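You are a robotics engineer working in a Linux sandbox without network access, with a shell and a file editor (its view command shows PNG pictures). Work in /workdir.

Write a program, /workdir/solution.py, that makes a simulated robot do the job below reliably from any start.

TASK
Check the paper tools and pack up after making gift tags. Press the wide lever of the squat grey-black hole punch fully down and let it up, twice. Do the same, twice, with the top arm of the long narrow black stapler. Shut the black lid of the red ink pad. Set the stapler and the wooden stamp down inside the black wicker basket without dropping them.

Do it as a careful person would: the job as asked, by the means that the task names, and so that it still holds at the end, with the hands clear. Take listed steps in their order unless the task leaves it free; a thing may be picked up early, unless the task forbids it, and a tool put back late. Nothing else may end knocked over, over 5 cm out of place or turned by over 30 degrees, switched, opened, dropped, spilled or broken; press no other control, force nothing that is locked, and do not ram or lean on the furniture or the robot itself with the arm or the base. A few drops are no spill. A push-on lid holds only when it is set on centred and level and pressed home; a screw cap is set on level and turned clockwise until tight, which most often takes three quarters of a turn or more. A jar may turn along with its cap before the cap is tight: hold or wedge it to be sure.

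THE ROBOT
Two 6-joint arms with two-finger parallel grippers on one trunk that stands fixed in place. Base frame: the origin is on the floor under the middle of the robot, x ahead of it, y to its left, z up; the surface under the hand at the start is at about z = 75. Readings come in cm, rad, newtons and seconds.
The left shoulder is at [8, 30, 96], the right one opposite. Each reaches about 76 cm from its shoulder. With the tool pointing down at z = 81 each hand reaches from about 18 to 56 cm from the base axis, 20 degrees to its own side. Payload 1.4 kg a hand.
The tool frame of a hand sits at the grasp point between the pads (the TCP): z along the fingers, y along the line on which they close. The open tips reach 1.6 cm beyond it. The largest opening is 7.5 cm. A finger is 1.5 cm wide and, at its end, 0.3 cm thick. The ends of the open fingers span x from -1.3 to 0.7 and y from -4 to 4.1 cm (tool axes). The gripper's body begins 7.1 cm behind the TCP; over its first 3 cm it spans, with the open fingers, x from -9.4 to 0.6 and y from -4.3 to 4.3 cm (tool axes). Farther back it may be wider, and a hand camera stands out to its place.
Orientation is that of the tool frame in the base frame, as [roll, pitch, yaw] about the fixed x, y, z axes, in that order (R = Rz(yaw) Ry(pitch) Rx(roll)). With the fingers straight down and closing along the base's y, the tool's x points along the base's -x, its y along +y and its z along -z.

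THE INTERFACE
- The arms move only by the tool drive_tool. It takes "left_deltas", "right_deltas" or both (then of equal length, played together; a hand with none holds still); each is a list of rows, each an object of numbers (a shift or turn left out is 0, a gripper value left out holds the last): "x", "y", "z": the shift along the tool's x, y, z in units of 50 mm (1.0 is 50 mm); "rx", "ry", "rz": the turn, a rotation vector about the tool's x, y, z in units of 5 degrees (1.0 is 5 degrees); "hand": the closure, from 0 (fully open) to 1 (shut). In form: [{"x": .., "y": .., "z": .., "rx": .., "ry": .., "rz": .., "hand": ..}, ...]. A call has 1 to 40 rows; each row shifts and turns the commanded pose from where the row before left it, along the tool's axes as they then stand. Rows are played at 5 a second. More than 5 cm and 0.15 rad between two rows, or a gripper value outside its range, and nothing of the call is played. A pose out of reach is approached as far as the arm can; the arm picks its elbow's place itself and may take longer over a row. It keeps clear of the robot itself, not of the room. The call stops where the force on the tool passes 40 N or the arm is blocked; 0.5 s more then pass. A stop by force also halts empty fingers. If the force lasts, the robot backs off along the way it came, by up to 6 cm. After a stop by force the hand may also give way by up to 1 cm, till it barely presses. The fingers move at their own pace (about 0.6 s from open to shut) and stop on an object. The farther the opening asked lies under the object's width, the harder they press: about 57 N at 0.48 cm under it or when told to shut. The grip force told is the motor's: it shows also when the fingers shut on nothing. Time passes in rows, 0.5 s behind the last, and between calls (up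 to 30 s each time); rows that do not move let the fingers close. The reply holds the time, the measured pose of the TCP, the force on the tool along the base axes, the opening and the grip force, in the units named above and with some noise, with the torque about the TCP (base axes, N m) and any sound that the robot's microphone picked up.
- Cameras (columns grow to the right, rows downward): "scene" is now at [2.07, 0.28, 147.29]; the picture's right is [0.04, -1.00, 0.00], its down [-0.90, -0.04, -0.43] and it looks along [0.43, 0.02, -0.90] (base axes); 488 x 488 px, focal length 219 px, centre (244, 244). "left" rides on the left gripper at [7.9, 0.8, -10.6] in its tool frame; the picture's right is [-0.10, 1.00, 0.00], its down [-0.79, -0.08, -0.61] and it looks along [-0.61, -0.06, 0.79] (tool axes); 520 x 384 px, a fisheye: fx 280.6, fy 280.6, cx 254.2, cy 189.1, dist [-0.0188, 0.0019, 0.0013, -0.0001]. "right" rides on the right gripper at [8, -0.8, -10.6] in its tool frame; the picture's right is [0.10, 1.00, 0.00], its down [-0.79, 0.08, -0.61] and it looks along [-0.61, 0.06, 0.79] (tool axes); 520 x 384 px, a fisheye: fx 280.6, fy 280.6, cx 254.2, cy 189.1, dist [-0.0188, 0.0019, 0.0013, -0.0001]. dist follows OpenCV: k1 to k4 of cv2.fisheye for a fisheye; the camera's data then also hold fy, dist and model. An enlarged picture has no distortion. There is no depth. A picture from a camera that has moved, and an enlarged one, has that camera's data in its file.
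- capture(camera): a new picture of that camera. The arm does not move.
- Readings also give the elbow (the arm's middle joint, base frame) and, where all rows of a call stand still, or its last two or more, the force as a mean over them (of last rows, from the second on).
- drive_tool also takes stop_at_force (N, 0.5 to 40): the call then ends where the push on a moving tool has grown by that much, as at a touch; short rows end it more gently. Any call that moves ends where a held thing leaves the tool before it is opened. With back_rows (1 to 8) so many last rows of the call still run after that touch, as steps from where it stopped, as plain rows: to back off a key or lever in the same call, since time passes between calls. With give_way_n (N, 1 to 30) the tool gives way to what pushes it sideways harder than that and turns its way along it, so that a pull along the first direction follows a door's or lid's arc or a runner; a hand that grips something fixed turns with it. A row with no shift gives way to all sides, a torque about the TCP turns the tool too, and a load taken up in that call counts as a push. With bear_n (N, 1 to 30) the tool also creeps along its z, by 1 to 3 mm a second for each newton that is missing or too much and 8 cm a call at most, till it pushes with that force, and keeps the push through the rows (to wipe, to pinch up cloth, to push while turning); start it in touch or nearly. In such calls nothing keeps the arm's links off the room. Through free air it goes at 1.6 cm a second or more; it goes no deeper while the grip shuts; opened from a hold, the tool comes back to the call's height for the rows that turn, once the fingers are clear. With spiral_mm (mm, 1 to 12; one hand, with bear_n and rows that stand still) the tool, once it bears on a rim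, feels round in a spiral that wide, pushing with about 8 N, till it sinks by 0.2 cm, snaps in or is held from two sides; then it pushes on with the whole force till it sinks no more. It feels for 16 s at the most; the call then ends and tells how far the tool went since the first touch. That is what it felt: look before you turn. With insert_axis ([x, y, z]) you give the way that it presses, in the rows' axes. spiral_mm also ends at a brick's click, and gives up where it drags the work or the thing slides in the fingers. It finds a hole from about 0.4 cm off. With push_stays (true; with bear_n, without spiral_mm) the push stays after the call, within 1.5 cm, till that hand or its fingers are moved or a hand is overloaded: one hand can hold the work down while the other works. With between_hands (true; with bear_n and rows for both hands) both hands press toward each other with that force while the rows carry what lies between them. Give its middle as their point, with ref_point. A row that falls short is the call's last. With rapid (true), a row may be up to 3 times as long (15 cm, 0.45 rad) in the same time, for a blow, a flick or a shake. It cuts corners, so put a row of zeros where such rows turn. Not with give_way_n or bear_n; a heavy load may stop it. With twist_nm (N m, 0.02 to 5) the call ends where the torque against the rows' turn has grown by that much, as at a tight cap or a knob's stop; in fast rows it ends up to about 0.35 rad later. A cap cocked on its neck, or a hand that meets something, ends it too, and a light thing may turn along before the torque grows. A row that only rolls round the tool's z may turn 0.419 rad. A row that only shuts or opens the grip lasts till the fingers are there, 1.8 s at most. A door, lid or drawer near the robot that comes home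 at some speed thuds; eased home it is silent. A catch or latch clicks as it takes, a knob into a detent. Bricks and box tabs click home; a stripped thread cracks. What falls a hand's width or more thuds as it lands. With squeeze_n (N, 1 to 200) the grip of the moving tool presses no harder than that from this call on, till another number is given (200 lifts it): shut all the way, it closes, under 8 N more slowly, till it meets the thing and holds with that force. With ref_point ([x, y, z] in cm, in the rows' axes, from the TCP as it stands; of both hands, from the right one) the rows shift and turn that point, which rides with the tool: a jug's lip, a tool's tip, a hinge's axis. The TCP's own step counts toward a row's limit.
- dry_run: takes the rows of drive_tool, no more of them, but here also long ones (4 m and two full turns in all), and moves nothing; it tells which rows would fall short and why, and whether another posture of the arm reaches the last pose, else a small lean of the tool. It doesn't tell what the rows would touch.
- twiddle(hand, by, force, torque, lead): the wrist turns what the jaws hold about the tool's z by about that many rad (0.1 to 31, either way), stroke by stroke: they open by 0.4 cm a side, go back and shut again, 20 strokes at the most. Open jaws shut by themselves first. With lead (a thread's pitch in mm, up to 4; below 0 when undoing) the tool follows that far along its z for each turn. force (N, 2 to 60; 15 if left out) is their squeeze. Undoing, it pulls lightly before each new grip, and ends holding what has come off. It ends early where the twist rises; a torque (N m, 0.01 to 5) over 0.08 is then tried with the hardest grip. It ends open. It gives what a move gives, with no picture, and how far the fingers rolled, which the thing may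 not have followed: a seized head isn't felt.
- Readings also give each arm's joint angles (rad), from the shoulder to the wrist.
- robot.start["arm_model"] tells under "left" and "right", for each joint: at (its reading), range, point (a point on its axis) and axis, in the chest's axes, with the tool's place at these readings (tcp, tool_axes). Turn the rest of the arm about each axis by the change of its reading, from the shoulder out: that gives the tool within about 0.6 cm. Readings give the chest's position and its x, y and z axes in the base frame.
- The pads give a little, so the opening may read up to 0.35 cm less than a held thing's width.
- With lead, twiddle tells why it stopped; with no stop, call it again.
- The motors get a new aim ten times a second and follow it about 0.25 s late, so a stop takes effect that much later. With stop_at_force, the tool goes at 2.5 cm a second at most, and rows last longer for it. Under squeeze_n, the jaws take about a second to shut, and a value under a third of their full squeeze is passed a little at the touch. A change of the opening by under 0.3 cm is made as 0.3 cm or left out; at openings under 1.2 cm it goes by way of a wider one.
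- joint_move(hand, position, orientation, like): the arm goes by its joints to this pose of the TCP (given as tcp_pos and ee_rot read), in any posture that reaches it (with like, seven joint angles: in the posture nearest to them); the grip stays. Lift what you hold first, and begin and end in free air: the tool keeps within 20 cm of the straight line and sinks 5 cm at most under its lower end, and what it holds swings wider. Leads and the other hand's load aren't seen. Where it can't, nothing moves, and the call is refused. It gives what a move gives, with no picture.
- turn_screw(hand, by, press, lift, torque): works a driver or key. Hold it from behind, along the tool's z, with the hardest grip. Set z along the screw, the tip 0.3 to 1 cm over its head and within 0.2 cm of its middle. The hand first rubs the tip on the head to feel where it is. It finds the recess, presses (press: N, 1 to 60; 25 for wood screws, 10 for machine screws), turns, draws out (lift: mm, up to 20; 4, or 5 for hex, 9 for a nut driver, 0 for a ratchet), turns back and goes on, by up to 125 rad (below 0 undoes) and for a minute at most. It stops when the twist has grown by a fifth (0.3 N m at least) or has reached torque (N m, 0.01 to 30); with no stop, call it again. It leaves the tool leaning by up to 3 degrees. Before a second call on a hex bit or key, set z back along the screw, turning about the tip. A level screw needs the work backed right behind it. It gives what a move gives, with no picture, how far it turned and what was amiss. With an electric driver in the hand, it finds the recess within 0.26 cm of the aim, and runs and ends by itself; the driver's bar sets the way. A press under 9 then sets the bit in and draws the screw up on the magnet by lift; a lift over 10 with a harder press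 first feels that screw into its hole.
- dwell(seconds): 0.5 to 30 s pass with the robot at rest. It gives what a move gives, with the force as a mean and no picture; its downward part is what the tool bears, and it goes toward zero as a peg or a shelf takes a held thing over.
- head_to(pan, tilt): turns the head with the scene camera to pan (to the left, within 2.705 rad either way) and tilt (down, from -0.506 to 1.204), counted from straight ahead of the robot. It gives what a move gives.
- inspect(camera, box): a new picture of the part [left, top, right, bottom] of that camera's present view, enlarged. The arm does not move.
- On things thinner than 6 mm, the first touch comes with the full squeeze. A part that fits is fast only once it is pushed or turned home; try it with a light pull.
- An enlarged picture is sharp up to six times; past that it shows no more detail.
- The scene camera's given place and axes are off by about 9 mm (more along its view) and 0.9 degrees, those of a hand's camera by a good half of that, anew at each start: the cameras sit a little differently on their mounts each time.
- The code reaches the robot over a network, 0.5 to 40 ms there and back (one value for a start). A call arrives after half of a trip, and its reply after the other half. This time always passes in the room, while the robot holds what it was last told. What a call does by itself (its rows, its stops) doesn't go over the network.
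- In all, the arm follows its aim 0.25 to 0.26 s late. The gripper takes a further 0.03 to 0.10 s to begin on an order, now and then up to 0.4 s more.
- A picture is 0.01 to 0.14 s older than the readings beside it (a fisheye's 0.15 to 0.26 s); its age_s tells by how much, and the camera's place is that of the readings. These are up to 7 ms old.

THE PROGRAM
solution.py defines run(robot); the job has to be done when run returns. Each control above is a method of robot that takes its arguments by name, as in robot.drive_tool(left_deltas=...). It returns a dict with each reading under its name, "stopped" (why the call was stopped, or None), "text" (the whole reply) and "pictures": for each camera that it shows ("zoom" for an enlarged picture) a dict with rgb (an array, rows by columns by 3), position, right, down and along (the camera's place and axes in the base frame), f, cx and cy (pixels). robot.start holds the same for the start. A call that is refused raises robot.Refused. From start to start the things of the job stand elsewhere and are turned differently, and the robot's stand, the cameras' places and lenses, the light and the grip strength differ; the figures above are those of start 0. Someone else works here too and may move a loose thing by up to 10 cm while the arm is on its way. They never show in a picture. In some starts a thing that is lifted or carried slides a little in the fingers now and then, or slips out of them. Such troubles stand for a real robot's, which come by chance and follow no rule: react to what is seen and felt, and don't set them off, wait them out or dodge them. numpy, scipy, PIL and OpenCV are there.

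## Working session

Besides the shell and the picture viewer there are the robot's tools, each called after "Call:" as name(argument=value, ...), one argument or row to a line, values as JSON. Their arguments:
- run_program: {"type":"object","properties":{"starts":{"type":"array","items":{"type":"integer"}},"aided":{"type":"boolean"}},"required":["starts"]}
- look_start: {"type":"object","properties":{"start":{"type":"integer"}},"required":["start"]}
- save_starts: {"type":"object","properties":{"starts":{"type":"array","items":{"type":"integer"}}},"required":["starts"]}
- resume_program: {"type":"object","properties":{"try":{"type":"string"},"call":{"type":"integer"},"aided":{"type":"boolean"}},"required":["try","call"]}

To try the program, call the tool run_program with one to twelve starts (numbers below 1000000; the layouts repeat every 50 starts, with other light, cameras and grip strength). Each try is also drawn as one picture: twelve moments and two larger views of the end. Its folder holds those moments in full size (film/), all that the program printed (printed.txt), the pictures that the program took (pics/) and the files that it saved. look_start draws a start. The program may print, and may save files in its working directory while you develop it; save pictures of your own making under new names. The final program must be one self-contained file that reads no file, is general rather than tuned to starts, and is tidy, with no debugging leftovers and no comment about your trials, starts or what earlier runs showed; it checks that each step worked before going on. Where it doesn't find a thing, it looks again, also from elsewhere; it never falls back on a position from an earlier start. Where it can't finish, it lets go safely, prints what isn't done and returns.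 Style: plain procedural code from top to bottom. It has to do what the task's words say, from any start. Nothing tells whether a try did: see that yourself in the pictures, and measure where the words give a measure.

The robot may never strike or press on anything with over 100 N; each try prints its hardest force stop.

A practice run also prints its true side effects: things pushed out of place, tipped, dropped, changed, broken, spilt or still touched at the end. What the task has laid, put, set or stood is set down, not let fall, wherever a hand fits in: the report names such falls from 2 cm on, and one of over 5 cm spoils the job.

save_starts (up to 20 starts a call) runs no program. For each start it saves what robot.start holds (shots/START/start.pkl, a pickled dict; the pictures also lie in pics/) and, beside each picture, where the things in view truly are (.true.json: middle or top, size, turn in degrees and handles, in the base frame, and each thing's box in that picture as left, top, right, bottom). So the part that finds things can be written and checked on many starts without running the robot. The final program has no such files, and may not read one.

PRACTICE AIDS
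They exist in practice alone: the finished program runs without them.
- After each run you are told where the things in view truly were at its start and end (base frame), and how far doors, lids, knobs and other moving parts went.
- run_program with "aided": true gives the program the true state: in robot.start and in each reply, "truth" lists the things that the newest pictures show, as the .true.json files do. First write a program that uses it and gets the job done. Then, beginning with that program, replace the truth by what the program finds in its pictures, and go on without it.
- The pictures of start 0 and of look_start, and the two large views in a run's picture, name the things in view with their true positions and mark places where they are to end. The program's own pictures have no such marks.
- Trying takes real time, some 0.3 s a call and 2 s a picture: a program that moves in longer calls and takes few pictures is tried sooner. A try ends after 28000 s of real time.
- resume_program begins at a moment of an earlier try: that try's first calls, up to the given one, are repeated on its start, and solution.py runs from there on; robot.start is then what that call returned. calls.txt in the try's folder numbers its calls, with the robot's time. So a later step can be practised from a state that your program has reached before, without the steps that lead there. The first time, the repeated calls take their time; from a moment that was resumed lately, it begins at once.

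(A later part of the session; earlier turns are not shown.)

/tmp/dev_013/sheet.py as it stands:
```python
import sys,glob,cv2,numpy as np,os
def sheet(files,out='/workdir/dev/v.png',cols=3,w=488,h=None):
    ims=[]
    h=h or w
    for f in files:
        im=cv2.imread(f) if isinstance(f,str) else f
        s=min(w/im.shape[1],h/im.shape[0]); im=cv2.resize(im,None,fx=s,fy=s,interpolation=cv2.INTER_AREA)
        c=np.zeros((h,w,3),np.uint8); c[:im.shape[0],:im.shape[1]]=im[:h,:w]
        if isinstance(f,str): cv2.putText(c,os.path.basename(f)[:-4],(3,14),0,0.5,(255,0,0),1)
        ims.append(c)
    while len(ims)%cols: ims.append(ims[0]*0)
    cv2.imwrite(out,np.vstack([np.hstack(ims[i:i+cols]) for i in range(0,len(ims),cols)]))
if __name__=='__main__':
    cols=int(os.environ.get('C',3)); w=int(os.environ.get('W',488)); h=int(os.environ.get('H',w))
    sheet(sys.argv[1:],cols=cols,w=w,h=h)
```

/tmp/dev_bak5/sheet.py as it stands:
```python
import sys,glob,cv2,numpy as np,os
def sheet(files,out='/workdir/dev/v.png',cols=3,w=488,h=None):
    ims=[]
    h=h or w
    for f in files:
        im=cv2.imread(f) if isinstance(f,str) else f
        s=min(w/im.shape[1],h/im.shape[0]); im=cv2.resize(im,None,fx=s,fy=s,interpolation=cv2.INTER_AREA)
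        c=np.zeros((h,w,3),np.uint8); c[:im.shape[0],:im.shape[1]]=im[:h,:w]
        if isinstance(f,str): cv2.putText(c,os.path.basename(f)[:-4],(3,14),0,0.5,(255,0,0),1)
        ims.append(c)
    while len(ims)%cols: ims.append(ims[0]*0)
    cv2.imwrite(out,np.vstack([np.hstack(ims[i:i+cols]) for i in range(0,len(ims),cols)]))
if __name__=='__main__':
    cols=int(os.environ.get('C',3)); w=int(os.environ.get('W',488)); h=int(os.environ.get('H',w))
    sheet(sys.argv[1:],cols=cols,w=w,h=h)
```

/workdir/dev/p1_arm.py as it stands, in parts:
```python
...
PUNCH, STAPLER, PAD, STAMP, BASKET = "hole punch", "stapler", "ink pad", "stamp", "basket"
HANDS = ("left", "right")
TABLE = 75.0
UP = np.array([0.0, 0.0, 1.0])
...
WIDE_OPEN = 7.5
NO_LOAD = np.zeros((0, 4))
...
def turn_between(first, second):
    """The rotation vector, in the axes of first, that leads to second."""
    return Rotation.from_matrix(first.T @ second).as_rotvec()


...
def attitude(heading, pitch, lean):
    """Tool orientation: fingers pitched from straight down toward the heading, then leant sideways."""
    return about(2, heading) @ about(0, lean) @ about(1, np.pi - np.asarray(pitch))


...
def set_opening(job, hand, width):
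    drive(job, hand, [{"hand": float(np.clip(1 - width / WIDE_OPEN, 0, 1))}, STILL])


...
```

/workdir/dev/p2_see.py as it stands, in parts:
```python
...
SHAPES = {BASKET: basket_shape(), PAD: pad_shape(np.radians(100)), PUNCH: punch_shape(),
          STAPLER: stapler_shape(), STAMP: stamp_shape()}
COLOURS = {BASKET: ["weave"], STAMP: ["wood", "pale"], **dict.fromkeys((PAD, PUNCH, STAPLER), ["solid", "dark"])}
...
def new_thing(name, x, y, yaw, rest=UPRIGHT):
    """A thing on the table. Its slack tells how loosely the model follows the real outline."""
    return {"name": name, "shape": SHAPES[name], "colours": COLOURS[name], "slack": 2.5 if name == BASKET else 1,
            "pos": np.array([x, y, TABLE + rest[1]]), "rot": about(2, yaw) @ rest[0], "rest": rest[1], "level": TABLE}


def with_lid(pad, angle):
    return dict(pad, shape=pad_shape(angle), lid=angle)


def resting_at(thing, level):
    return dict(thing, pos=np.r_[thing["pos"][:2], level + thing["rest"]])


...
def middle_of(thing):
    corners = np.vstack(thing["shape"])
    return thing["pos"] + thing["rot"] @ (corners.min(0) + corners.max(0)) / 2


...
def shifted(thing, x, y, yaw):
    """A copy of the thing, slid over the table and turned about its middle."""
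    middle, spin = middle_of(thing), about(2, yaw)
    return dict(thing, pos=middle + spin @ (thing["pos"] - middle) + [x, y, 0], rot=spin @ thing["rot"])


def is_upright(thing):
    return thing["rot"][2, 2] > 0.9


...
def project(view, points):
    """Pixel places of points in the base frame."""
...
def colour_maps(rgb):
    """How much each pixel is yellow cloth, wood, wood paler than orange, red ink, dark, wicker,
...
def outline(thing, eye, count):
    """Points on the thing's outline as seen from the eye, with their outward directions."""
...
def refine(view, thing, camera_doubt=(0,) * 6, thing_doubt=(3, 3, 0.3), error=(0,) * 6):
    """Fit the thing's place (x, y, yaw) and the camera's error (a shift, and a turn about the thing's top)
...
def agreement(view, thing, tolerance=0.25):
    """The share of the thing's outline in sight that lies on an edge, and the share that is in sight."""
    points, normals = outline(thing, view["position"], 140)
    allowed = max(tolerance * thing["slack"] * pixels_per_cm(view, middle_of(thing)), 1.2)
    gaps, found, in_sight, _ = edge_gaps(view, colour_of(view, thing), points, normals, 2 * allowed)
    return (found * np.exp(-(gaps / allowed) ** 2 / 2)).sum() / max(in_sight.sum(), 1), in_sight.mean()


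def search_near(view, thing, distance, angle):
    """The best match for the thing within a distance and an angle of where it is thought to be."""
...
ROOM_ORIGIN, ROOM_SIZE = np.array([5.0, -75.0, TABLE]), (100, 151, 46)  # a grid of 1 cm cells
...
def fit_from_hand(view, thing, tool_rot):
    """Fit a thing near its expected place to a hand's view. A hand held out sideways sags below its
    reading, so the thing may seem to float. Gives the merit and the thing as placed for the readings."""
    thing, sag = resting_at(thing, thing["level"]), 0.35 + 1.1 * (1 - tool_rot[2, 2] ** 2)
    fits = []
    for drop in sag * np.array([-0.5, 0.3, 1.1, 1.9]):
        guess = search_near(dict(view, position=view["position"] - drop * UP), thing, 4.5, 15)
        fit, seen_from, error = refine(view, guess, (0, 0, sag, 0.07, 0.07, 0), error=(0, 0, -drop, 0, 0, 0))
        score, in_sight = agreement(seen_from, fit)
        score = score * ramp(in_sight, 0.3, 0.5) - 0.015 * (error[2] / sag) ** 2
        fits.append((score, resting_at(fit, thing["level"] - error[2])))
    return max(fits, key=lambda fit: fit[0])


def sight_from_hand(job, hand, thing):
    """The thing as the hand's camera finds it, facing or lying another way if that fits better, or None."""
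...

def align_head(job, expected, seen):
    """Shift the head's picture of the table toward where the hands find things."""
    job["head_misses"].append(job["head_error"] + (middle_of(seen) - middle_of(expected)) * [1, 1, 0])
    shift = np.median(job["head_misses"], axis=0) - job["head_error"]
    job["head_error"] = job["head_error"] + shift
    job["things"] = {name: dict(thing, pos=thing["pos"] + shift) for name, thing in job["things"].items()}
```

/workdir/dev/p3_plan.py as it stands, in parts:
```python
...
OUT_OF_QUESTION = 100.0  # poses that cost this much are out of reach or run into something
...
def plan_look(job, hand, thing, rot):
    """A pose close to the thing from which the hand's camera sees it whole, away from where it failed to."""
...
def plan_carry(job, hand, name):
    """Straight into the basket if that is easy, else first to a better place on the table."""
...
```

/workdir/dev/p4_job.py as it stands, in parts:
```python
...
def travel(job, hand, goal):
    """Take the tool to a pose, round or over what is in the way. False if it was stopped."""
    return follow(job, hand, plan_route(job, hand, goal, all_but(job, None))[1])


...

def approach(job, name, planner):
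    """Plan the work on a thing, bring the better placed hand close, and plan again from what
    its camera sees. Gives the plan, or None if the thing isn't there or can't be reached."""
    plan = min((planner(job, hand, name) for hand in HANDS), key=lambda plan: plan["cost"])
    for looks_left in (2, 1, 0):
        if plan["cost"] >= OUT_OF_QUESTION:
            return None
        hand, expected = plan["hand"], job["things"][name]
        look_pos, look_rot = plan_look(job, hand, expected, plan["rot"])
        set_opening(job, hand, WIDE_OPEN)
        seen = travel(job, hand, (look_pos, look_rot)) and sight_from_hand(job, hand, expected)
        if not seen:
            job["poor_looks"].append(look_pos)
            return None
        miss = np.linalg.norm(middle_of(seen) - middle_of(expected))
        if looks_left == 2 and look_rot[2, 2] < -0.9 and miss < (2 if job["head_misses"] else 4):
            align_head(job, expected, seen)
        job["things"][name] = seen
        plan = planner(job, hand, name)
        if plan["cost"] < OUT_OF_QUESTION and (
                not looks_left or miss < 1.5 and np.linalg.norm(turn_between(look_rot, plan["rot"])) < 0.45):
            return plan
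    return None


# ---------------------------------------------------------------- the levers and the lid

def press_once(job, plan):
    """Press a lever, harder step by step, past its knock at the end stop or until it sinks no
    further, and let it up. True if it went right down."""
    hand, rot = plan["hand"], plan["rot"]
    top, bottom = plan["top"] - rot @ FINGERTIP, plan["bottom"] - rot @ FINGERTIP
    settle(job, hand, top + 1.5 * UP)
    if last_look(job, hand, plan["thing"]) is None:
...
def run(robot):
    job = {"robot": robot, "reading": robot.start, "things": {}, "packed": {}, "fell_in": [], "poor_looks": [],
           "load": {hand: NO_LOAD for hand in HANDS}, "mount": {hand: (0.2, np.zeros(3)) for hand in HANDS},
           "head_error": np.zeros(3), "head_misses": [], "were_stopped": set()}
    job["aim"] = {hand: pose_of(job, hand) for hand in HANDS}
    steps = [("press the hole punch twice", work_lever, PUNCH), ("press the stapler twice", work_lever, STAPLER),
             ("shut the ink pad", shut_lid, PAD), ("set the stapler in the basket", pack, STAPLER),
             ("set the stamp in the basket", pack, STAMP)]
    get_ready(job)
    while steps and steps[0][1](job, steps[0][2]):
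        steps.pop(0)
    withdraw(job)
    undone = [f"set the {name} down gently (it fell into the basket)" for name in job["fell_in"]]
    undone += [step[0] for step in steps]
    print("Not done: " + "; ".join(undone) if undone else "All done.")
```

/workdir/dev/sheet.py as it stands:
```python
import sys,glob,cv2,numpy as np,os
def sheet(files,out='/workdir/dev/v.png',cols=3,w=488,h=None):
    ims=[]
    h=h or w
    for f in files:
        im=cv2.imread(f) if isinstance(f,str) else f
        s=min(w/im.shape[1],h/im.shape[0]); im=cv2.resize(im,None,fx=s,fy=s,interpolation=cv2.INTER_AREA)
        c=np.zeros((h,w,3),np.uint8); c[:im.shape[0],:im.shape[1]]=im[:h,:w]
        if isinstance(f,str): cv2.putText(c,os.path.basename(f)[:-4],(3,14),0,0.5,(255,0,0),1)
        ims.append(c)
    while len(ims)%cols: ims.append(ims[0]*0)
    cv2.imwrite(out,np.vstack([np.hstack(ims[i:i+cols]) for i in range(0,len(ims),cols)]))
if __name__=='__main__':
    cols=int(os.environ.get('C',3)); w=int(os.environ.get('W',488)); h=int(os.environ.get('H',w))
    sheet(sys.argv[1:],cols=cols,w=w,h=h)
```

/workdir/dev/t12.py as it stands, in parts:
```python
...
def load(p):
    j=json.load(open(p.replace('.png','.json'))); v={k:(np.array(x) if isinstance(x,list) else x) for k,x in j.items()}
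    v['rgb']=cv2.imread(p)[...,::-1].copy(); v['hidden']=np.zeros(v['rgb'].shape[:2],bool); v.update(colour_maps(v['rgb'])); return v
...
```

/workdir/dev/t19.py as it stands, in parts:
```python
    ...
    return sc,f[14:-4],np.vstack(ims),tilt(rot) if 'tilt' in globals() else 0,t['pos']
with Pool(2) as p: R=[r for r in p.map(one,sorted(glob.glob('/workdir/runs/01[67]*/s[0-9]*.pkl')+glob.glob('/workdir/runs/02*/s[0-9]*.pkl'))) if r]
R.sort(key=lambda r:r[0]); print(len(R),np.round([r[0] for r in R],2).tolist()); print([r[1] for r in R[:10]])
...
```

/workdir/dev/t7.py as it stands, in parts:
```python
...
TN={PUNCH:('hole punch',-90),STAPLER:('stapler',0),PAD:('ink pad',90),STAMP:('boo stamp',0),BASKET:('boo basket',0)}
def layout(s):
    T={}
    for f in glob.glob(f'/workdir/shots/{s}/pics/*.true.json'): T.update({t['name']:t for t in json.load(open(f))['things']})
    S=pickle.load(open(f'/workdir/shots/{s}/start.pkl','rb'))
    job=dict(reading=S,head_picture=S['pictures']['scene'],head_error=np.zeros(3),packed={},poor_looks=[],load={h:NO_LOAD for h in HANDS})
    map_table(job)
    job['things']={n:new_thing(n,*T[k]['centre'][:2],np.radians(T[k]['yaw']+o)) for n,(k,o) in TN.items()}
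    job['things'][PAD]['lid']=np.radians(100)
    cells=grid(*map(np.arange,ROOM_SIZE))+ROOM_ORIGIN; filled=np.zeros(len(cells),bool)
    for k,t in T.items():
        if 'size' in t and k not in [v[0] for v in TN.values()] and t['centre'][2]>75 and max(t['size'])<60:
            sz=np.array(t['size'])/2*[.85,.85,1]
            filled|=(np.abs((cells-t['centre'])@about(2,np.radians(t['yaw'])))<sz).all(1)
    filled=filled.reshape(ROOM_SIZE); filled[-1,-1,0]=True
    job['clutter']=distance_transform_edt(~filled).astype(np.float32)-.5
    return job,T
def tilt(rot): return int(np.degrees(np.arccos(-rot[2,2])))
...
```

View /workdir/dev/v.png

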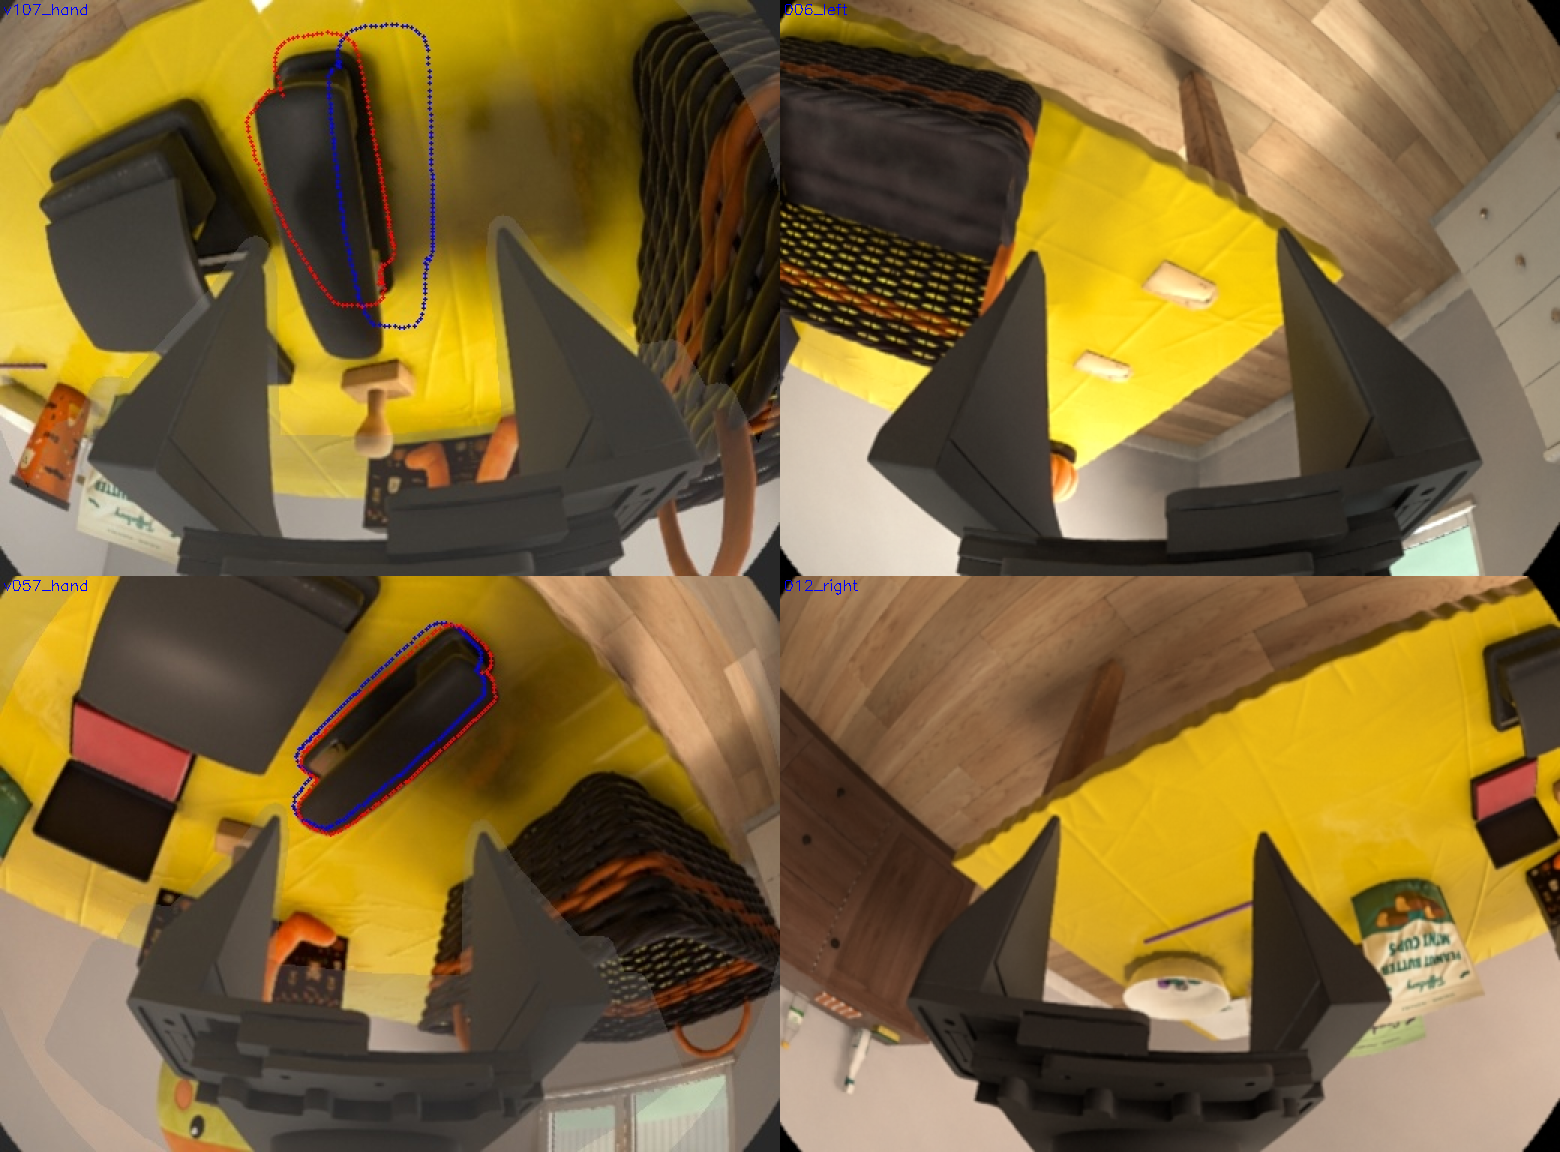

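```bash
cd /workdir; export OMP_NUM_THREADS=1 OPENBLAS_NUM_THREADS=1; cat > dev/t30.py <<'E'
exec(open('/workdir/dev/t7.py').read().split("if __name__")[0])
from sheet import sheet
ims=[]
for f in sys.argv[1:]:
    v,(pos,rot),th=pickle.load(open(f,'rb')); v.update(colour_maps(v['rgb']))
    for fl in (0,np.pi):
        t0=shifted(th,0,0,fl); sag=0.35 + 1.1 * (1 - rot[2, 2] ** 2)
        for drop in sag*np.array([-.5,.3,1.1,1.9]):
            g=search_near(dict(v,position=v['position']-drop*UP),t0,4.5,15)
            fit,sf,e=refine(v,g,(0,0,sag,.07,.07,0),error=(0,0,-drop,0,0,0))
            sc,ins=agreement(sf,fit)
            print(f[-8:],round(fl),round(drop,1),(g['pos']-th['pos']).round(1),(fit['pos']-th['pos']).round(1),e[2].round(1),np.degrees(e[3:5]).round(1),round(sc,2),round(ins,2))
            if drop==sag*.3:
                im=v['rgb'][...,::-1].copy()
                for q in project(sf,outline(fit,sf['position'],140)[0]): cv2.circle(im,tuple(q.astype(int).tolist()),1,(0,0,255),-1)
                for q in project(v,outline(g,v['position'],140)[0]): cv2.circle(im,tuple(q.astype(int).tolist()),1,(255,0,0),-1)
                ims.append(im)
    ims+=[np.dstack([(255*v[k]).astype(np.uint8)]*3) for k in ('solid','dark')]
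sheet(ims,cols=2,w=700,h=517)
E
python3 dev/t30.py runs/030_start39/s107.pkl
for d in runs/0{16,17,20,24,25,26,27,28}_start*; do echo -n "${d##*/0} "; grep -E '^[0-9]+ sight' $d/log.txt | sed -E 's/k pad/pad/' | awk '{printf "%s:%s ", substr($4,1,1), $5}' | sed -E 's/(punch|apler|stamp)//g; s/\]-?[0-9] /] /g'; echo; done | cut -c1-200
```

```text
s107.pkl 0 -0.2 [ 0.5 -3.   0. ] [ 0.1 -2.4  0. ] -1.7 [1.5 2.6] 0.97 1.0
s107.pkl 0 0.1 [ 0.5 -3.   0. ] [ 0.1 -2.4  0. ] -1.7 [1.5 2.6] 0.97 1.0
s107.pkl 0 0.5 [ 0.5 -3.   0. ] [ 0.1 -2.4  0. ] -1.7 [1.5 2.6] 0.97 1.0
s107.pkl 0 0.8 [ 0.  -2.5  0. ] [ 0.1 -2.4  0. ] -1.7 [1.6 2.8] 0.98 1.0
s107.pkl 3 -0.2 [ 0.5 -3.   0. ] [-0.2 -2.7  0. ] 0.1 [0.6 9.2] 0.76 1.0
s107.pkl 3 0.1 [ 0.5 -3.   0. ] [-0.1 -2.7  0. ] -0.0 [0.6 8.3] 0.74 1.0
s107.pkl 3 0.5 [ 0.5 -2.5  0. ] [-0.1 -2.7  0. ] -0.0 [0.8 8.1] 0.73 1.0
s107.pkl 3 0.8 [ 0.  -2.5  0. ] [-0.2 -2.7  0. ] 0.1 [0.8 9. ] 0.76 1.0
16_start12 r:[-0.1,0] l:[-0,0] r:pad[-0.1,0.1] l:[-0.2,-0] l:[0.1,-0.2] 
16_start14 r:[-0.1,-0.2] r:[0.1,0] l:[0.2,-0.2] r:pad[0.1,0.5] l:[0.1,-0.1] l:[-1.5,-0.1] l:[-1.3,-0.3] 
16_start16 r:[0.3,-0.1] r:[-0.2,0] r:pad[-0.2,0.4] l:[0.1,-1.9] l:[-0.3,-2.1] r:[-0.2,0.1] l:[0.6,-2] l:[0.3,-1.9] 
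16_start18 r:[-0.1,0.8] r:[0,1] l:[-0.2,1.5] r:pad[-0.1,0.3] l:[0.1,2] r:[-0.2,0.5] r:[-0.3,0.7] l:[0.2,1.4] l:[0.4,1.5] 
16_start23 r:[0.1,-0.1] r:[0,0.6] r:pad[-0.1,0.3] l:[0.2,0.8] l:[-0.6,0.5] 
16_start24 r:[0.1,0.4] l:[-0,0.1] r:pad[0.1,0.3] l:[-0.1,0.1] l:[-0.3,0.2] 
16_start25 r:[0.2,0.1]176 r:[0.3,-0.2]177 r:[0.4,0.2] r:[0.3,-0] l:[-0.2,0.5] l:[0,0.5] l:[-0.2,0.3] l:[-0.3,0.4] r:pad[0.2,-0] r:pad[0.1,0] r:[0,0.1] r:[0.1,0.4] l:[-0.3,0.5] l:[-0.2,0.4] l:[-0.4,0.5
16_start7 r:[0.3,0.2] r:[0.2,-0] r:[0.1,0.5] r:pad[-0.1,0.5] l:[-0,0.7] l:[-0.6,1] 
17_start10 r:[-0.5,0.1] l:[-0.4,-1.1] r:pad[-0.2,0.1] l:[-0.4,-1.1] l:[-0.9,-0.4] l:[-0.4,-1.1] l:[-0.6,-0.4] 
17_start11 r:[0.4,1.1] r:[0,1.1] r:[-0.2,1.6] r:pad[-0,0.6] l:[-0.1,-0.8] l:[0.2,-0.7] l:[-1.1,-0.4] l:[-0.2,-0.4] 
17_start13 r:[0.2,-0] r:[0,0.3] r:pad[0.1,0.3] l:[-0.5,-0.5] r:[0.3,0.2] l:[-0.2,-0.7] 
17_start15 r:[-0.1,0.3] r:[0.1,0.4] r:[0.1,0.3] r:pad[-0.2,0.2] l:[0.2,-0.4] l:[0,-0.1] r:[0,0.4] l:[-0.1,-0.6] 
17_start19 r:[-0.2,0.1] r:[-0.1,0.2] r:[-0,0.3] r:pad[-0.1,-0] l:[-0.1,1.3] l:[-0.3,1] l:[-0.4,1.1] 
17_start25 r:[0.2,0.1] l:[-0.1,0.2] r:pad[0.1,0.2] l:[-0.4,0.3] l:[-0.6,0.4] 
17_start5 r:[0.2,0.2] l:[-0,0.8] r:pad[-0.1,0.1] l:[0.3,0.9] l:[-0.3,0.6] 
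17_start9 r:[0.6,1] r:[0.5,1.1] l:[-0.1,-0.5] l:[-0.3,-0.6] r:pad[0.1,0.9] r:pad[0.1,0.9] l:[0.1,-0.2] l:[-0.2,0] l:[-0.3,-0.1] 
20_start0 r:[0.3,0.4] r:[0.3,0.6] r:pad[0,0.1] r:[-0.2,0.6] l:[0.1,0.5] r:[-0.1,0.5] l:[0.4,0.4] 
20_start2 r:[0.3,0.4] r:[0.2,0.8] r:[0.2,0.9] r:pad[-0.2,0.5] l:[0.1,-0.5] l:[0.4,-0.5] r:[-0.5,0.7] l:[0,-0.7] l:[-0.1,-0.8] 
20_start27 r:[0,-0.1] r:[-0,0] r:pad[-0,-0] l:[-0.3,0.4] l:[-0.1,0.1] 
20_start29 r:[0.4,0] r:[0.2,0.5] r:pad[0.1,0.3] l:[0.4,1.2] l:[-0.7,0.9] 
20_start4 r:[-0.2,0.2] r:[-0.1,-0.1] l:[0.2,-0.2] r:pad[-0.2,0.4] r:[-0.1,0.1] l:[-0.1,-0.4] l:[-1.4,-0.5] l:[-1.2,-0.8]12 l:[0.3,-0.3] 
20_start54 r:[0.2,-0] r:[0.2,-0.2] l:[0.1,-0.4] r:pad[-0.1,0.3] r:[0.2,0.3] l:[0.1,-0.5] l:[-1.1,-0.7] l:[0.1,-0.2] 
20_start6 r:[0.3,-0.2] r:[0.4,-0.2] r:pad[0,0.5] l:[-0.2,-0.8] l:[-0.8,0.1] l:[-0.9,0.7] l:[0.2,-0.5] 
20_start62 r:[-0.1,-0.2] l:[0,0.5] r:pad[-0.1,0.1] l:[-0.4,0] l:[0.3,-0.2] 
24_start1 r:[0.3,1.1] r:[0.2,1.2] l:[-0,-0.1] l:[0.1,-0.1] r:pad[-0.6,0.4] r:pad[-0.2,0.6] l:[-0.1,0.1] r:[-1.1,1] r:[6.7,2.6]47LYING r:[7.3,1.2]37LYING r:[6.9,2.6]47LYING r:[7.5,1.2]38LYING r:[6.6,2.
24_start17 r:[-0.7,-0.4] r:[-0.5,-0.8] r:pad[-0.2,0.1] l:[-0.1,0.3] r:[-0.3,-0.7] l:[0.1,0.5] 
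24_start20 r:[-0.1,-0.1] l:[0.8,-1.6] l:[-0.3,-1.8] l:[0,-1.6] l:[-0.2,-1.8] l:[-0.3,-1.9] r:pad[-0,0] r:pad[-0,0] r:[0,0] r:[0.1,-0] l:[-0.4,-1.6]-178 l:[-0.6,-0.9] l:[-0.9,-0.7] l:[0,-1.1] 
24_start21 r:[-0.5,0.3] r:[-0.5,0.2] l:[-0,0.6] r:pad[-0.2,-0.2] l:[-0.4,0.9] r:[-0.2,-0.3] l:[-0.6,1.2] 
24_start22 r:[0.5,0.8] l:[0.1,-1] l:[0.1,-1.1] r:pad[0,0.5] r:pad[0.1,0.5] l:[0,-0.8] l:[-0,-1] l:[-1.1,-0.6] l:[1.4,-0.9]23LYING 
24_start26 r:[-0.4,-0.2] l:[0.6,0.7] r:pad[-0.1,0.2] r:[0,-0.2] l:[0.3,0.6] l:[-1.1,-0.4]12 l:[0.4,0.5] 
24_start28 r:[0.3,0.2] l:[-0.1,-1] r:pad[-0.1,0.1] l:[-0.1,-1] r:[0.3,-0.7] l:[-0.5,-1] 
24_start3 r:[-0,0.2] r:[-0.1,0.2] r:pad[-0.1,0.3] l:[-0.6,-2] l:[-0.6,-2] r:[0,0.2] l:[-0.9,-1.6] l:[-1.1,-1.7] 
24_start8 r:[-0.3,0.1] r:[-0.2,-0] l:[-0.2,-1.4] l:[-0.1,-1.5] r:pad[-0.1,0.1] l:[-0.3,-1.3] l:[-0.3,-1.4] l:[-0.1,-1.2] 
25_start51 r:[0.4,1] r:[0.2,1.3] l:[-0.2,-0] l:[-0.2,-0.1] r:pad[-0.6,0.4] r:pad[-0.3,0.6] l:[-0.2,0.1] r:[-1,1] r:[-1.1,0.9] l:[-0.2,0.1] 
25_start56 r:[-0.2,-0.2] r:[0.1,-0.1] r:pad[-0.3,0.4] l:[-0.3,-0.7] r:[-0.2,-0.1] l:[-0.3,-0.6] 
25_start64 r:[-0.4,-0.1] r:[-0.1,0] r:pad[-0.1,0.4] l:[-0,-0.4] l:[-1.4,-0.3] l:[-1.3,-0.4] 
25_start70 r:[-0.2,0.1] r:[-0.2,-0] l:[0.9,-1.6] l:[0.3,-1.8] r:pad[-0.3,0.1] r:[-0.2,-0.2] l:[0,-2.1] l:[-0.3,-2.1] l:[-0.4,-1.1] l:[-0.7,-1.2] 
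25_start72 r:[0.6,0.7] r:[0.5,0.7] l:[-0,-1.1] l:[-0.1,-1.2] r:pad[-0,0.4] r:pad[0.1,0.2] l:[-0,-1] l:[-0.1,-1] l:[-0.4,-0.7] l:[-0.5,-0.3] 
25_start76 r:[-0.5,-0.3] l:[0.2,0.6] r:pad[-0.3,0.2] r:[-0.2,-0.1] l:[-0.1,0.6] l:[-0.6,-0] l:[0.3,0.4] 
26_start25 r:[0.1,0.1] l:[-0.1,0.2] r:pad[0,0.2] l:[-0.3,0.5] l:[-0.6,0.4] 
26_start76 r:[-0.5,-0.2] l:[0.1,0.5] r:pad[-0.3,0.2] r:[-0.3,0] l:[-0.1,0.6] l:[-0.7,-0.2] l:[0.3,0.5] 
27_start51 r:[0.4,1.1] r:[0.2,1.1] l:[0,-0.1] l:[-0,0.1] r:pad[-0.5,0.3] r:pad[-0.3,0.6] l:[-0.3,-0] r:[-1,1] r:[-1,1.2] r:[-0.7,0.8] r:[-1.2,0.9] l:[-0.1,0.1] 
27_start64 r:[-0.4,-0.2] r:[-0.1,0] r:pad[-0.1,0.3] l:[-0,-0.4] l:[-1,-0.2] l:[-1,-0] 
27_start76 r:[-0.5,-0.3] l:[0.2,0.5] r:pad[-0.4,0.1] r:[-0.3,-0.1] l:[-0.3,0.8] l:[-0.5,-0] 
28_start51 r:[0.4,1.1] r:[0.1,1.1] l:[0,-0.1] l:[0,0] l:[0,-0.1] r:pad[-0.5,0.4] r:pad[-0.5,0.6] l:[0.1,0.4] r:[-0.8,0.9] r:[-0,1] l:[0.2,0.3] 
28_start53 r:[0.2,0.1] r:[0.2,0.1] r:[0.1,0.2] r:pad[-0.1,0.3] l:[0.1,-1.8]179 l:[-0.5,-1.9] r:[0.2,0] l:[-0.3,-1.7] l:[-0.8,-1.8] 
```

View /workdir/dev/v.png

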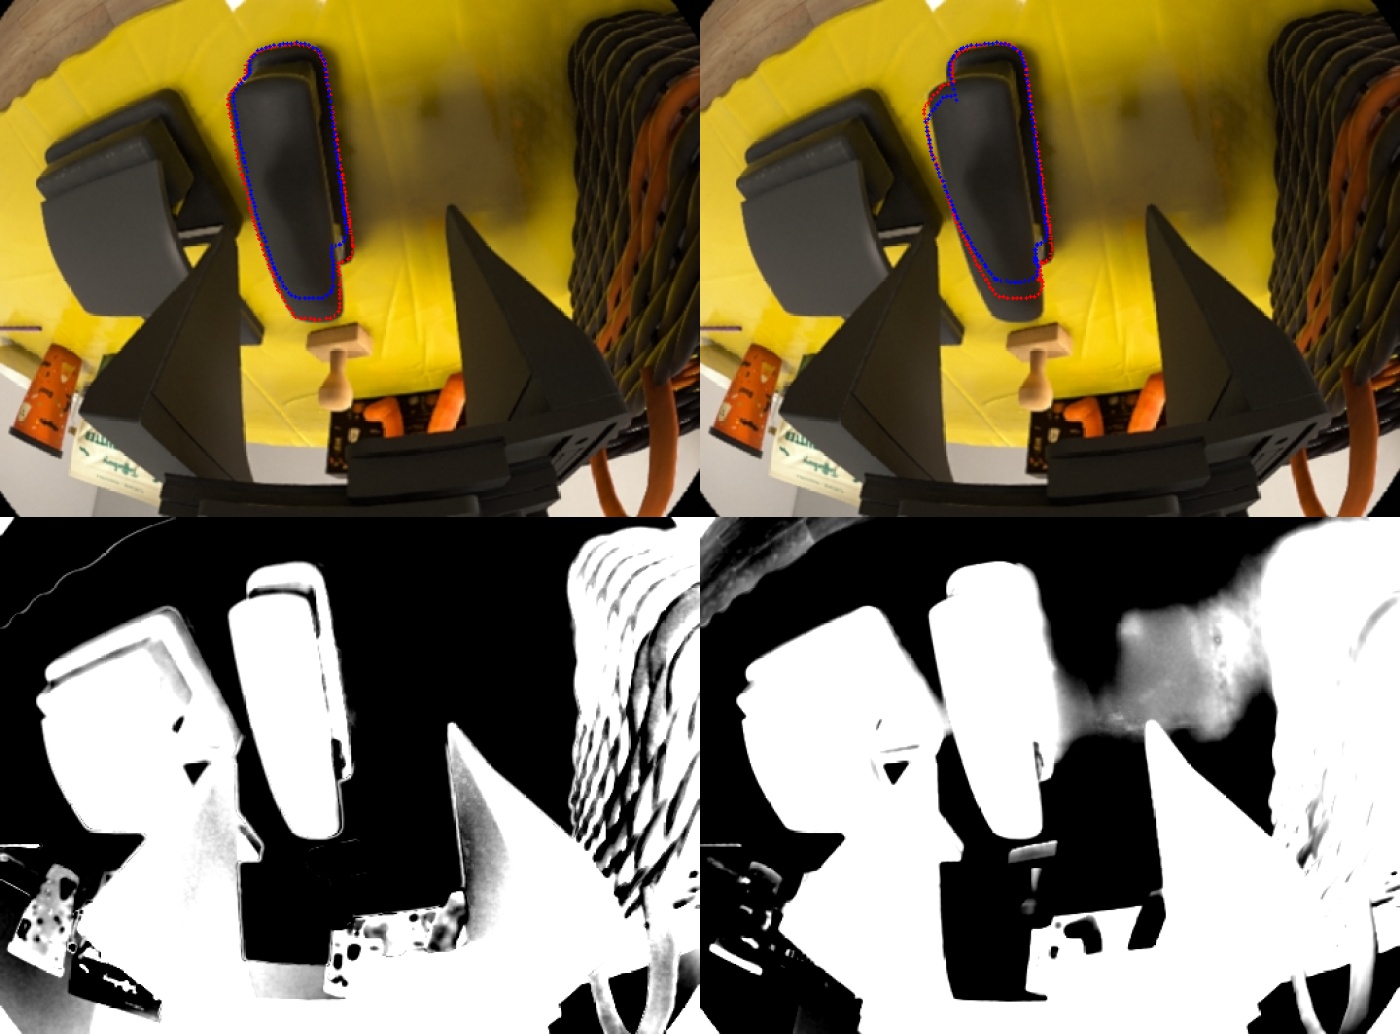

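```bash
cd /workdir; export OMP_NUM_THREADS=1 OPENBLAS_NUM_THREADS=1; cat > dev/t31.py <<'E'
exec(open('/workdir/dev/t7.py').read().split("if __name__")[0])
job,T=layout(0)
job['clutter'][:]=50
L={PUNCH:(47,-15,90),STAPLER:(49.1,-4.2,173),PAD:(62,-19,-90),STAMP:(66.9,-6.8,104),BASKET:(50.4,27.7,-80)}
def mk(off,own):
    th={n:new_thing(n,x+off[0],y+off[1],np.radians(a+TN[n][1])) for n,(x,y,a) in L.items()}
    th[PAD]=with_lid(th[PAD],0.); th[STAPLER]['pos']=th[STAPLER]['pos']+own
    return th
for tag,off,own in (('head',(.3,.9),(0,0,0)),('stapler only',(.3,.9),(.1,-2.4,1.7)),('all shifted',(.4,-1.5),(0,0,1.7)),('all, flat',(.4,-1.5),(0,0,0))):
    job['things']=mk(off,np.array(own))
    print(tag,[(h,round(p['cost'],1),p.get('to_basket')) for h in HANDS for p in [plan_carry(job,h,STAPLER)]])
E
python3 dev/t31.py
cat > dev/t32.py <<'E'
exec(open('/workdir/dev/t7.py').read().split("if __name__")[0])
import re
for d in sorted(glob.glob('/workdir/runs/02[0458]_start*')+glob.glob('/workdir/runs/030*')):
    out=[];seen=set()
    for f in sorted(glob.glob(d+'/s[0-9]*.pkl')):
        v,(pos,rot),th=pickle.load(open(f,'rb'))
        hand='l' if (v['position']-pos)@rot[:,1]>0 else 'r'
        if th['name']==PAD or not is_upright(th) or (hand,th['name']) in seen: continue
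        seen.add((hand,th['name'])); v.update(colour_maps(v['rgb']))
        th=dict(th,colours=COLOURS[th['name']],rest=0.,level=TABLE); th=resting_at(th,TABLE); best=(0,)
        for drop in (0,1.2):
            g=search_near(dict(v,position=v['position']-drop*UP),th,4.5,5)
            fit,sf,e=refine(v,g,(0,0,1.5,.07,.07,0),error=(0,0,-drop,0,0,0))
            best=max(best,(agreement(sf,fit)[0],-e[2]))
        out.append(f"{hand}{th['name'][-2:]}{tilt(rot)}:{best[1]:.1f}/{best[0]:.2f}")
    print(d[15:].replace('start',''),*out,flush=True)
E
python3 dev/t32.py
```

```text
20_0 rch8:0.3/0.84 rer6:0.4/0.94 ler20:-0.1/0.96 rmp22:0.9/0.82 lmp4:0.3/0.93
20_2 rch8:0.6/0.88 rer8:0.6/0.97 ler40:1.0/0.86 rmp55:1.4/0.81 lmp30:1.3/0.97
20_27 rch8:0.3/0.90 rer8:0.6/0.97 ler10:1.3/0.92 lmp35:0.4/0.97
20_29 rch8:0.6/0.82 rer8:0.6/0.97 ler25:0.4/0.93 rmp45:-0.5/0.91
20_4 rch11:0.5/0.87 ler10:0.5/0.95 rer10:0.6/0.96 lmp60:0.7/0.85
20_54 rch8:0.4/0.91 ler11:0.4/0.96 rer10:0.6/0.96 lmp60:1.0/0.78
20_6 rch8:0.3/0.91 rer8:0.5/0.97 ler20:0.0/0.98 lmp62:1.2/0.73
20_62 rch8:0.5/0.87 ler12:0.8/0.99 lmp25:0.8/0.95
24_1 rch11:1.2/0.90 ler14:0.5/0.98 rmp57:2.2/0.80 lmp29:0.5/0.96
24_17 rch8:-0.1/0.95 rer8:0.4/0.96 ler20:0.3/0.95 rmp35:-0.5/0.93 lmp5:0.2/0.95
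24_20 rch8:0.6/0.95 ler14:1.5/0.99 rer24:0.5/0.82 lmp51:2.6/0.96
24_21 rch8:0.2/0.92 ler10:0.2/0.94 rmp27:-0.2/0.94 lmp10:0.8/0.96
24_22 rch8:0.8/0.90 ler7:0.7/0.97 lmp50:1.5/0.87
24_26 rch8:-0.0/0.96 ler21:0.3/0.89 rer35:0.5/0.76 lmp60:0.2/0.77
24_28 rch8:0.5/0.86 ler8:0.6/0.97 rmp55:0.5/0.86 lmp4:0.5/0.98
24_3 rch8:0.3/0.90 rer8:0.5/0.98 ler45:2.0/0.78 rmp32:0.3/0.85 lmp10:0.7/0.98
24_8 rch8:0.5/0.93 ler8:1.0/0.99 lmp13:1.1/0.83
25_51 rch11:1.2/0.90 ler17:0.4/0.98 rmp57:2.2/0.82 lmp15:0.4/0.97
25_56 rch8:0.1/0.86 rer8:0.3/0.97 ler15:0.7/0.94 rmp60:0.1/0.77 lmp10:0.1/0.95
25_64 rch8:0.1/0.86 rer23:-0.2/0.95 ler15:0.7/0.96 lmp55:0.7/0.76
25_70 rch8:0.3/0.92 ler13:1.6/0.99 rer25:0.6/0.79 lmp45:3.2/0.94
25_72 lch8:0.8/0.90 ler7:0.8/0.97 lmp55:1.4/0.89
25_76 rch8:0.1/0.92 ler21:0.6/0.97 rer39:0.6/0.77 lmp57:0.1/0.91
28_51 rch11:1.3/0.90 ler14:0.4/0.97 rmp62:2.2/0.73 lmp29:-0.0/0.90
28_53 rch8:0.5/0.89 rer8:0.3/0.98 ler45:1.7/0.70 rmp32:0.3/0.90 lmp18:1.2/0.90
30_39 rch8:0.5/0.86 rer20:0.7/0.98 ler16:1.8/0.98Traceback (most recent call last):
  File "/workdir/dev/t31.py", line 11, in <module>
    print(tag,[(h,round(p['cost'],1),p.get('to_basket')) for h in HANDS for p in [plan_carry(job,h,STAPLER)]])
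                                                                                  ~~~~~~~~~~^^^^^^^^^^^^^^^
  File "<string>", line 1130, in plan_carry
  File "<string>", line 1119, in plan_direct
  File "<string>", line 1053, in plan_grasps
KeyError: 'aim'
```

```bash
cd /workdir; export OMP_NUM_THREADS=1 OPENBLAS_NUM_THREADS=1; sed -i "s/^job\['clutter'\]\[:\]=50/job['clutter'][:]=50; job['aim']={h:(None,attitude(s*.7,.2,0.)) for h,s in zip(HANDS,(1,-1))}/" dev/t31.py; python3 dev/t31.py; grep -n -E "head_misses|poor_looks|head_error|\"clutter\"\]" dev/p*.py
```

```text
head [('left', np.float64(10.7), True), ('right', np.float64(18.6), False)]
stapler only [('left', inf, None), ('right', inf, None)]
all shifted [('left', np.float64(8.1), True), ('right', np.float64(14.9), False)]
all, flat [('left', np.float64(11.0), True), ('right', np.float64(18.0), False)]
dev/p2_see.py:239:    view = dict(view, position=view["position"] + job["head_error"])
dev/p2_see.py:417:    job["clutter"] = distance_transform_edt(~filled).astype(np.float32) - 0.5
dev/p2_see.py:461:    job["head_error"] = error[:3]
dev/p2_see.py:468:    if thing["name"] == BASKET and not job["head_error"].any():
dev/p2_see.py:618:    job["head_misses"].append(job["head_error"] + (middle_of(seen) - middle_of(expected)) * [1, 1, 0])
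dev/p2_see.py:619:    shift = np.median(job["head_misses"], axis=0) - job["head_error"]
dev/p2_see.py:620:    job["head_error"] = job["head_error"] + shift
dev/p3_plan.py:37:    return map_coordinates(job["clutter"], np.moveaxis(points - ROOM_ORIGIN, -1, 0), order=1, mode="nearest")
dev/p3_plan.py:123:    for tried in job["poor_looks"]:
dev/p4_job.py:108:            job["poor_looks"].append(look_pos)
dev/p4_job.py:111:        if looks_left == 2 and look_rot[2, 2] < -0.9 and miss < (2 if job["head_misses"] else 4):
dev/p4_job.py:334:    job = {"robot": robot, "reading": robot.start, "things": {}, "packed": {}, "fell_in": [], "poor_looks": [],
dev/p4_job.py:336:           "head_error": np.zeros(3), "head_misses": [], "were_stopped": set()}
```

```bash
cd /workdir; python3 - <<'E'
import re
def sub(f,a,b):
    s=open(f).read(); assert s.count(a)==1,(f,a,s.count(a)); open(f,'w').write(s.replace(a,b))
sub('dev/p2_see.py','''def align_head(job, expected, seen):
    """Shift the head's picture of the table toward where the hands find things."""
    job["head_misses"].append(job["head_error"] + (middle_of(seen) - middle_of(expected)) * [1, 1, 0])
    shift = np.median(job["head_misses"], axis=0) - job["head_error"]
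''','''def align_head(job, hand):
    """Shift the head's picture of the table to where this hand finds things: each arm errs in its own way."""
    shift = np.median(job["head_misses"][hand] or [job["head_error"]], axis=0) - job["head_error"]
''')
sub('dev/p2_see.py','''    job["clutter"] = distance_transform_edt(~filled).astype(np.float32) - 0.5
''','''    job["clutter"] = distance_transform_edt(~filled).astype(np.float32) - 0.5
    job["clutter_origin"] = ROOM_ORIGIN - job["head_error"]
''')
sub('dev/p2_see.py','0.35 + 1.1 * (1 - tool_rot[2, 2] ** 2)','0.55 + 0.9 * (1 - tool_rot[2, 2] ** 2)')
sub('dev/p3_plan.py','''    return map_coordinates(job["clutter"], np.moveaxis(points - ROOM_ORIGIN, -1, 0), order=1, mode="nearest")
''','''    cells = points - job["head_error"] - job["clutter_origin"]
    return map_coordinates(job["clutter"], np.moveaxis(cells, -1, 0), order=1, mode="nearest")
''')
sub('dev/p3_plan.py','for tried in job["poor_looks"]:','for tried in job["poor_looks"][hand, thing["name"]]:')
s=open('dev/p4_job.py').read()
a=s.index('def approach('); b=s.index('# ---------------------------------------------------------------- the levers')
s=s[:a]+'''def approach(job, name, planner):
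    """Plan the work on a thing, bring the better placed hand close, and plan again from what its camera sees.
    Gives the plan, or None if the thing isn't there or can't be reached; that counts against the hand."""
    plans = {hand: planner(job, hand, name) for hand in HANDS}
    able = [hand for hand in HANDS if plans[hand]["cost"] < OUT_OF_QUESTION]
    if not able:
        return None
    hand = min(able, key=lambda hand: plans[hand]["cost"] + 15 * len(job["poor_looks"][hand, name]))
    plan = plans[hand]
    align_head(job, hand)
    for looks_left in (2, 1, 0):
        expected = job["things"][name]
        look_pos, look_rot = plan_look(job, hand, expected, plan["rot"])
        set_opening(job, hand, WIDE_OPEN)
        seen = travel(job, hand, (look_pos, look_rot)) and sight_from_hand(job, hand, expected)
        if not seen:
            break
        offset = (middle_of(seen) - middle_of(expected)) * [1, 1, 0]
        miss = np.linalg.norm(offset)
        if looks_left == 2 and miss < 4.5 and (look_rot[2, 2] < -0.9 or not job["head_misses"][hand]):
            job["head_misses"][hand].append(job["head_error"] + offset)
            align_head(job, hand)
        job["things"][name] = seen
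        plan = planner(job, hand, name)
        if plan["cost"] >= OUT_OF_QUESTION:
            break
        if not looks_left or miss < 1.5 and np.linalg.norm(turn_between(look_rot, plan["rot"])) < 0.45:
            return plan
    job["poor_looks"][hand, name].append(look_pos)
    return None


'''+s[b:]
a=s.index('    job = {"robot"'); b=s.index('    job["aim"] = {hand')
s=s[:a]+'''    job = {"robot": robot, "reading": robot.start, "things": {}, "packed": {}, "fell_in": [], "were_stopped": set(),
           "load": {hand: NO_LOAD for hand in HANDS}, "mount": {hand: (0.2, np.zeros(3)) for hand in HANDS},
           "head_error": np.zeros(3), "head_misses": {hand: [] for hand in HANDS},
           "poor_looks": {(hand, name): [] for hand in HANDS for name in SHAPES}}
'''+s[b:]
open('dev/p4_job.py','w').write(s)
sub('dev/t7.py',"poor_looks=[],","poor_looks={(h,n):[] for h in HANDS for n in SHAPES},clutter_origin=ROOM_ORIGIN,aim={h:(None,attitude(s*.7,.2,0.)) for h,s in zip(HANDS,(1,-1))},")
E
grep -h -E "MOVED (stapler|boo stamp|ink|hole)" runs/0{1[3-9],2[04-8]}_start*/log.txt | cut -c1-130 | head -40
```

```text
153   MOVED ink pad [62,-19,75.7] -90.0 -> [55.9,-19,75.7] -98.0 tilt 0 call 83
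161   MOVED ink pad [55.9,-19,75.7] -98.0 -> [48.8,-17.9,75.7] -105.0 tilt 0 call 84
161   MOVED hole punch [47,-15,76.9] 90.0 -> [41.1,-12.3,76.9] 75.0 tilt 0 call 84
352   MOVED boo stamp [33.9,-4.5,78.6] -94.0 -> [33.7,-4,78.6] -92.0 tilt 0 call 160
86   MOVED stapler [50.8,-2.1,76.6] 174.0 -> [48.7,2.2,76.6] 163.0 tilt 0 call 50
130   MOVED stapler [39.7,-4.1,76.6] -102.0 -> [45,-4,76.6] -76.0 tilt 0 call 84
131   MOVED stapler [45,-4,76.6] -76.0 -> [48.2,-3.7,76.6] -63.0 tilt 0 call 85
291   MOVED boo stamp [58.9,-5.6,78.6] 93.0 -> [59.1,-5,79.1] 111.0 tilt 16 call 150
314   MOVED boo stamp [52.5,37.9,79.6] 160.0 -> [52.2,37.6,79.2] 141.0 tilt 0 call 161
290   MOVED boo stamp [56.6,-1.7,78.6] -65.0 -> [56.6,-1.2,78.7] -65.0 tilt 2 call 145
92   MOVED stapler [47.1,-6.2,76.6] 3.0 -> [53.1,-5.7,76.6] 2.0 tilt 0 call 55
94   MOVED stapler [53.1,-5.7,76.6] 2.0 -> [54.8,-5.6,76.6] 3.0 tilt 0 call 56
400   MOVED boo stamp [71.2,6.3,78.6] -101.0 -> [71.4,5.8,78.7] -102.0 tilt 1 call 190
408   MOVED boo stamp [71.2,6.3,78.6] -101.0 -> [71.4,5.8,78.6] -103.0 tilt 0 call 207
286   MOVED boo stamp [39.3,1.9,78.6] -49.0 -> [39,1.2,78.6] -50.0 tilt 0 call 149
454   MOVED boo stamp [65.7,-0.5,78.6] 89.0 -> [65.9,-0.5,79.4] 87.0 tilt 6 call 215
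315   MOVED boo stamp [66.3,1.8,78.6] 69.0 -> [66.7,1.7,79] 75.0 tilt 10 call 170
106   MOVED stapler [57.7,8.6,76.6] 20.0 -> [52.5,12,76.6] 32.0 tilt 0 call 68
107   MOVED stapler [52.5,12,76.6] 32.0 -> [50.8,13,76.6] 39.0 tilt 0 call 69
```

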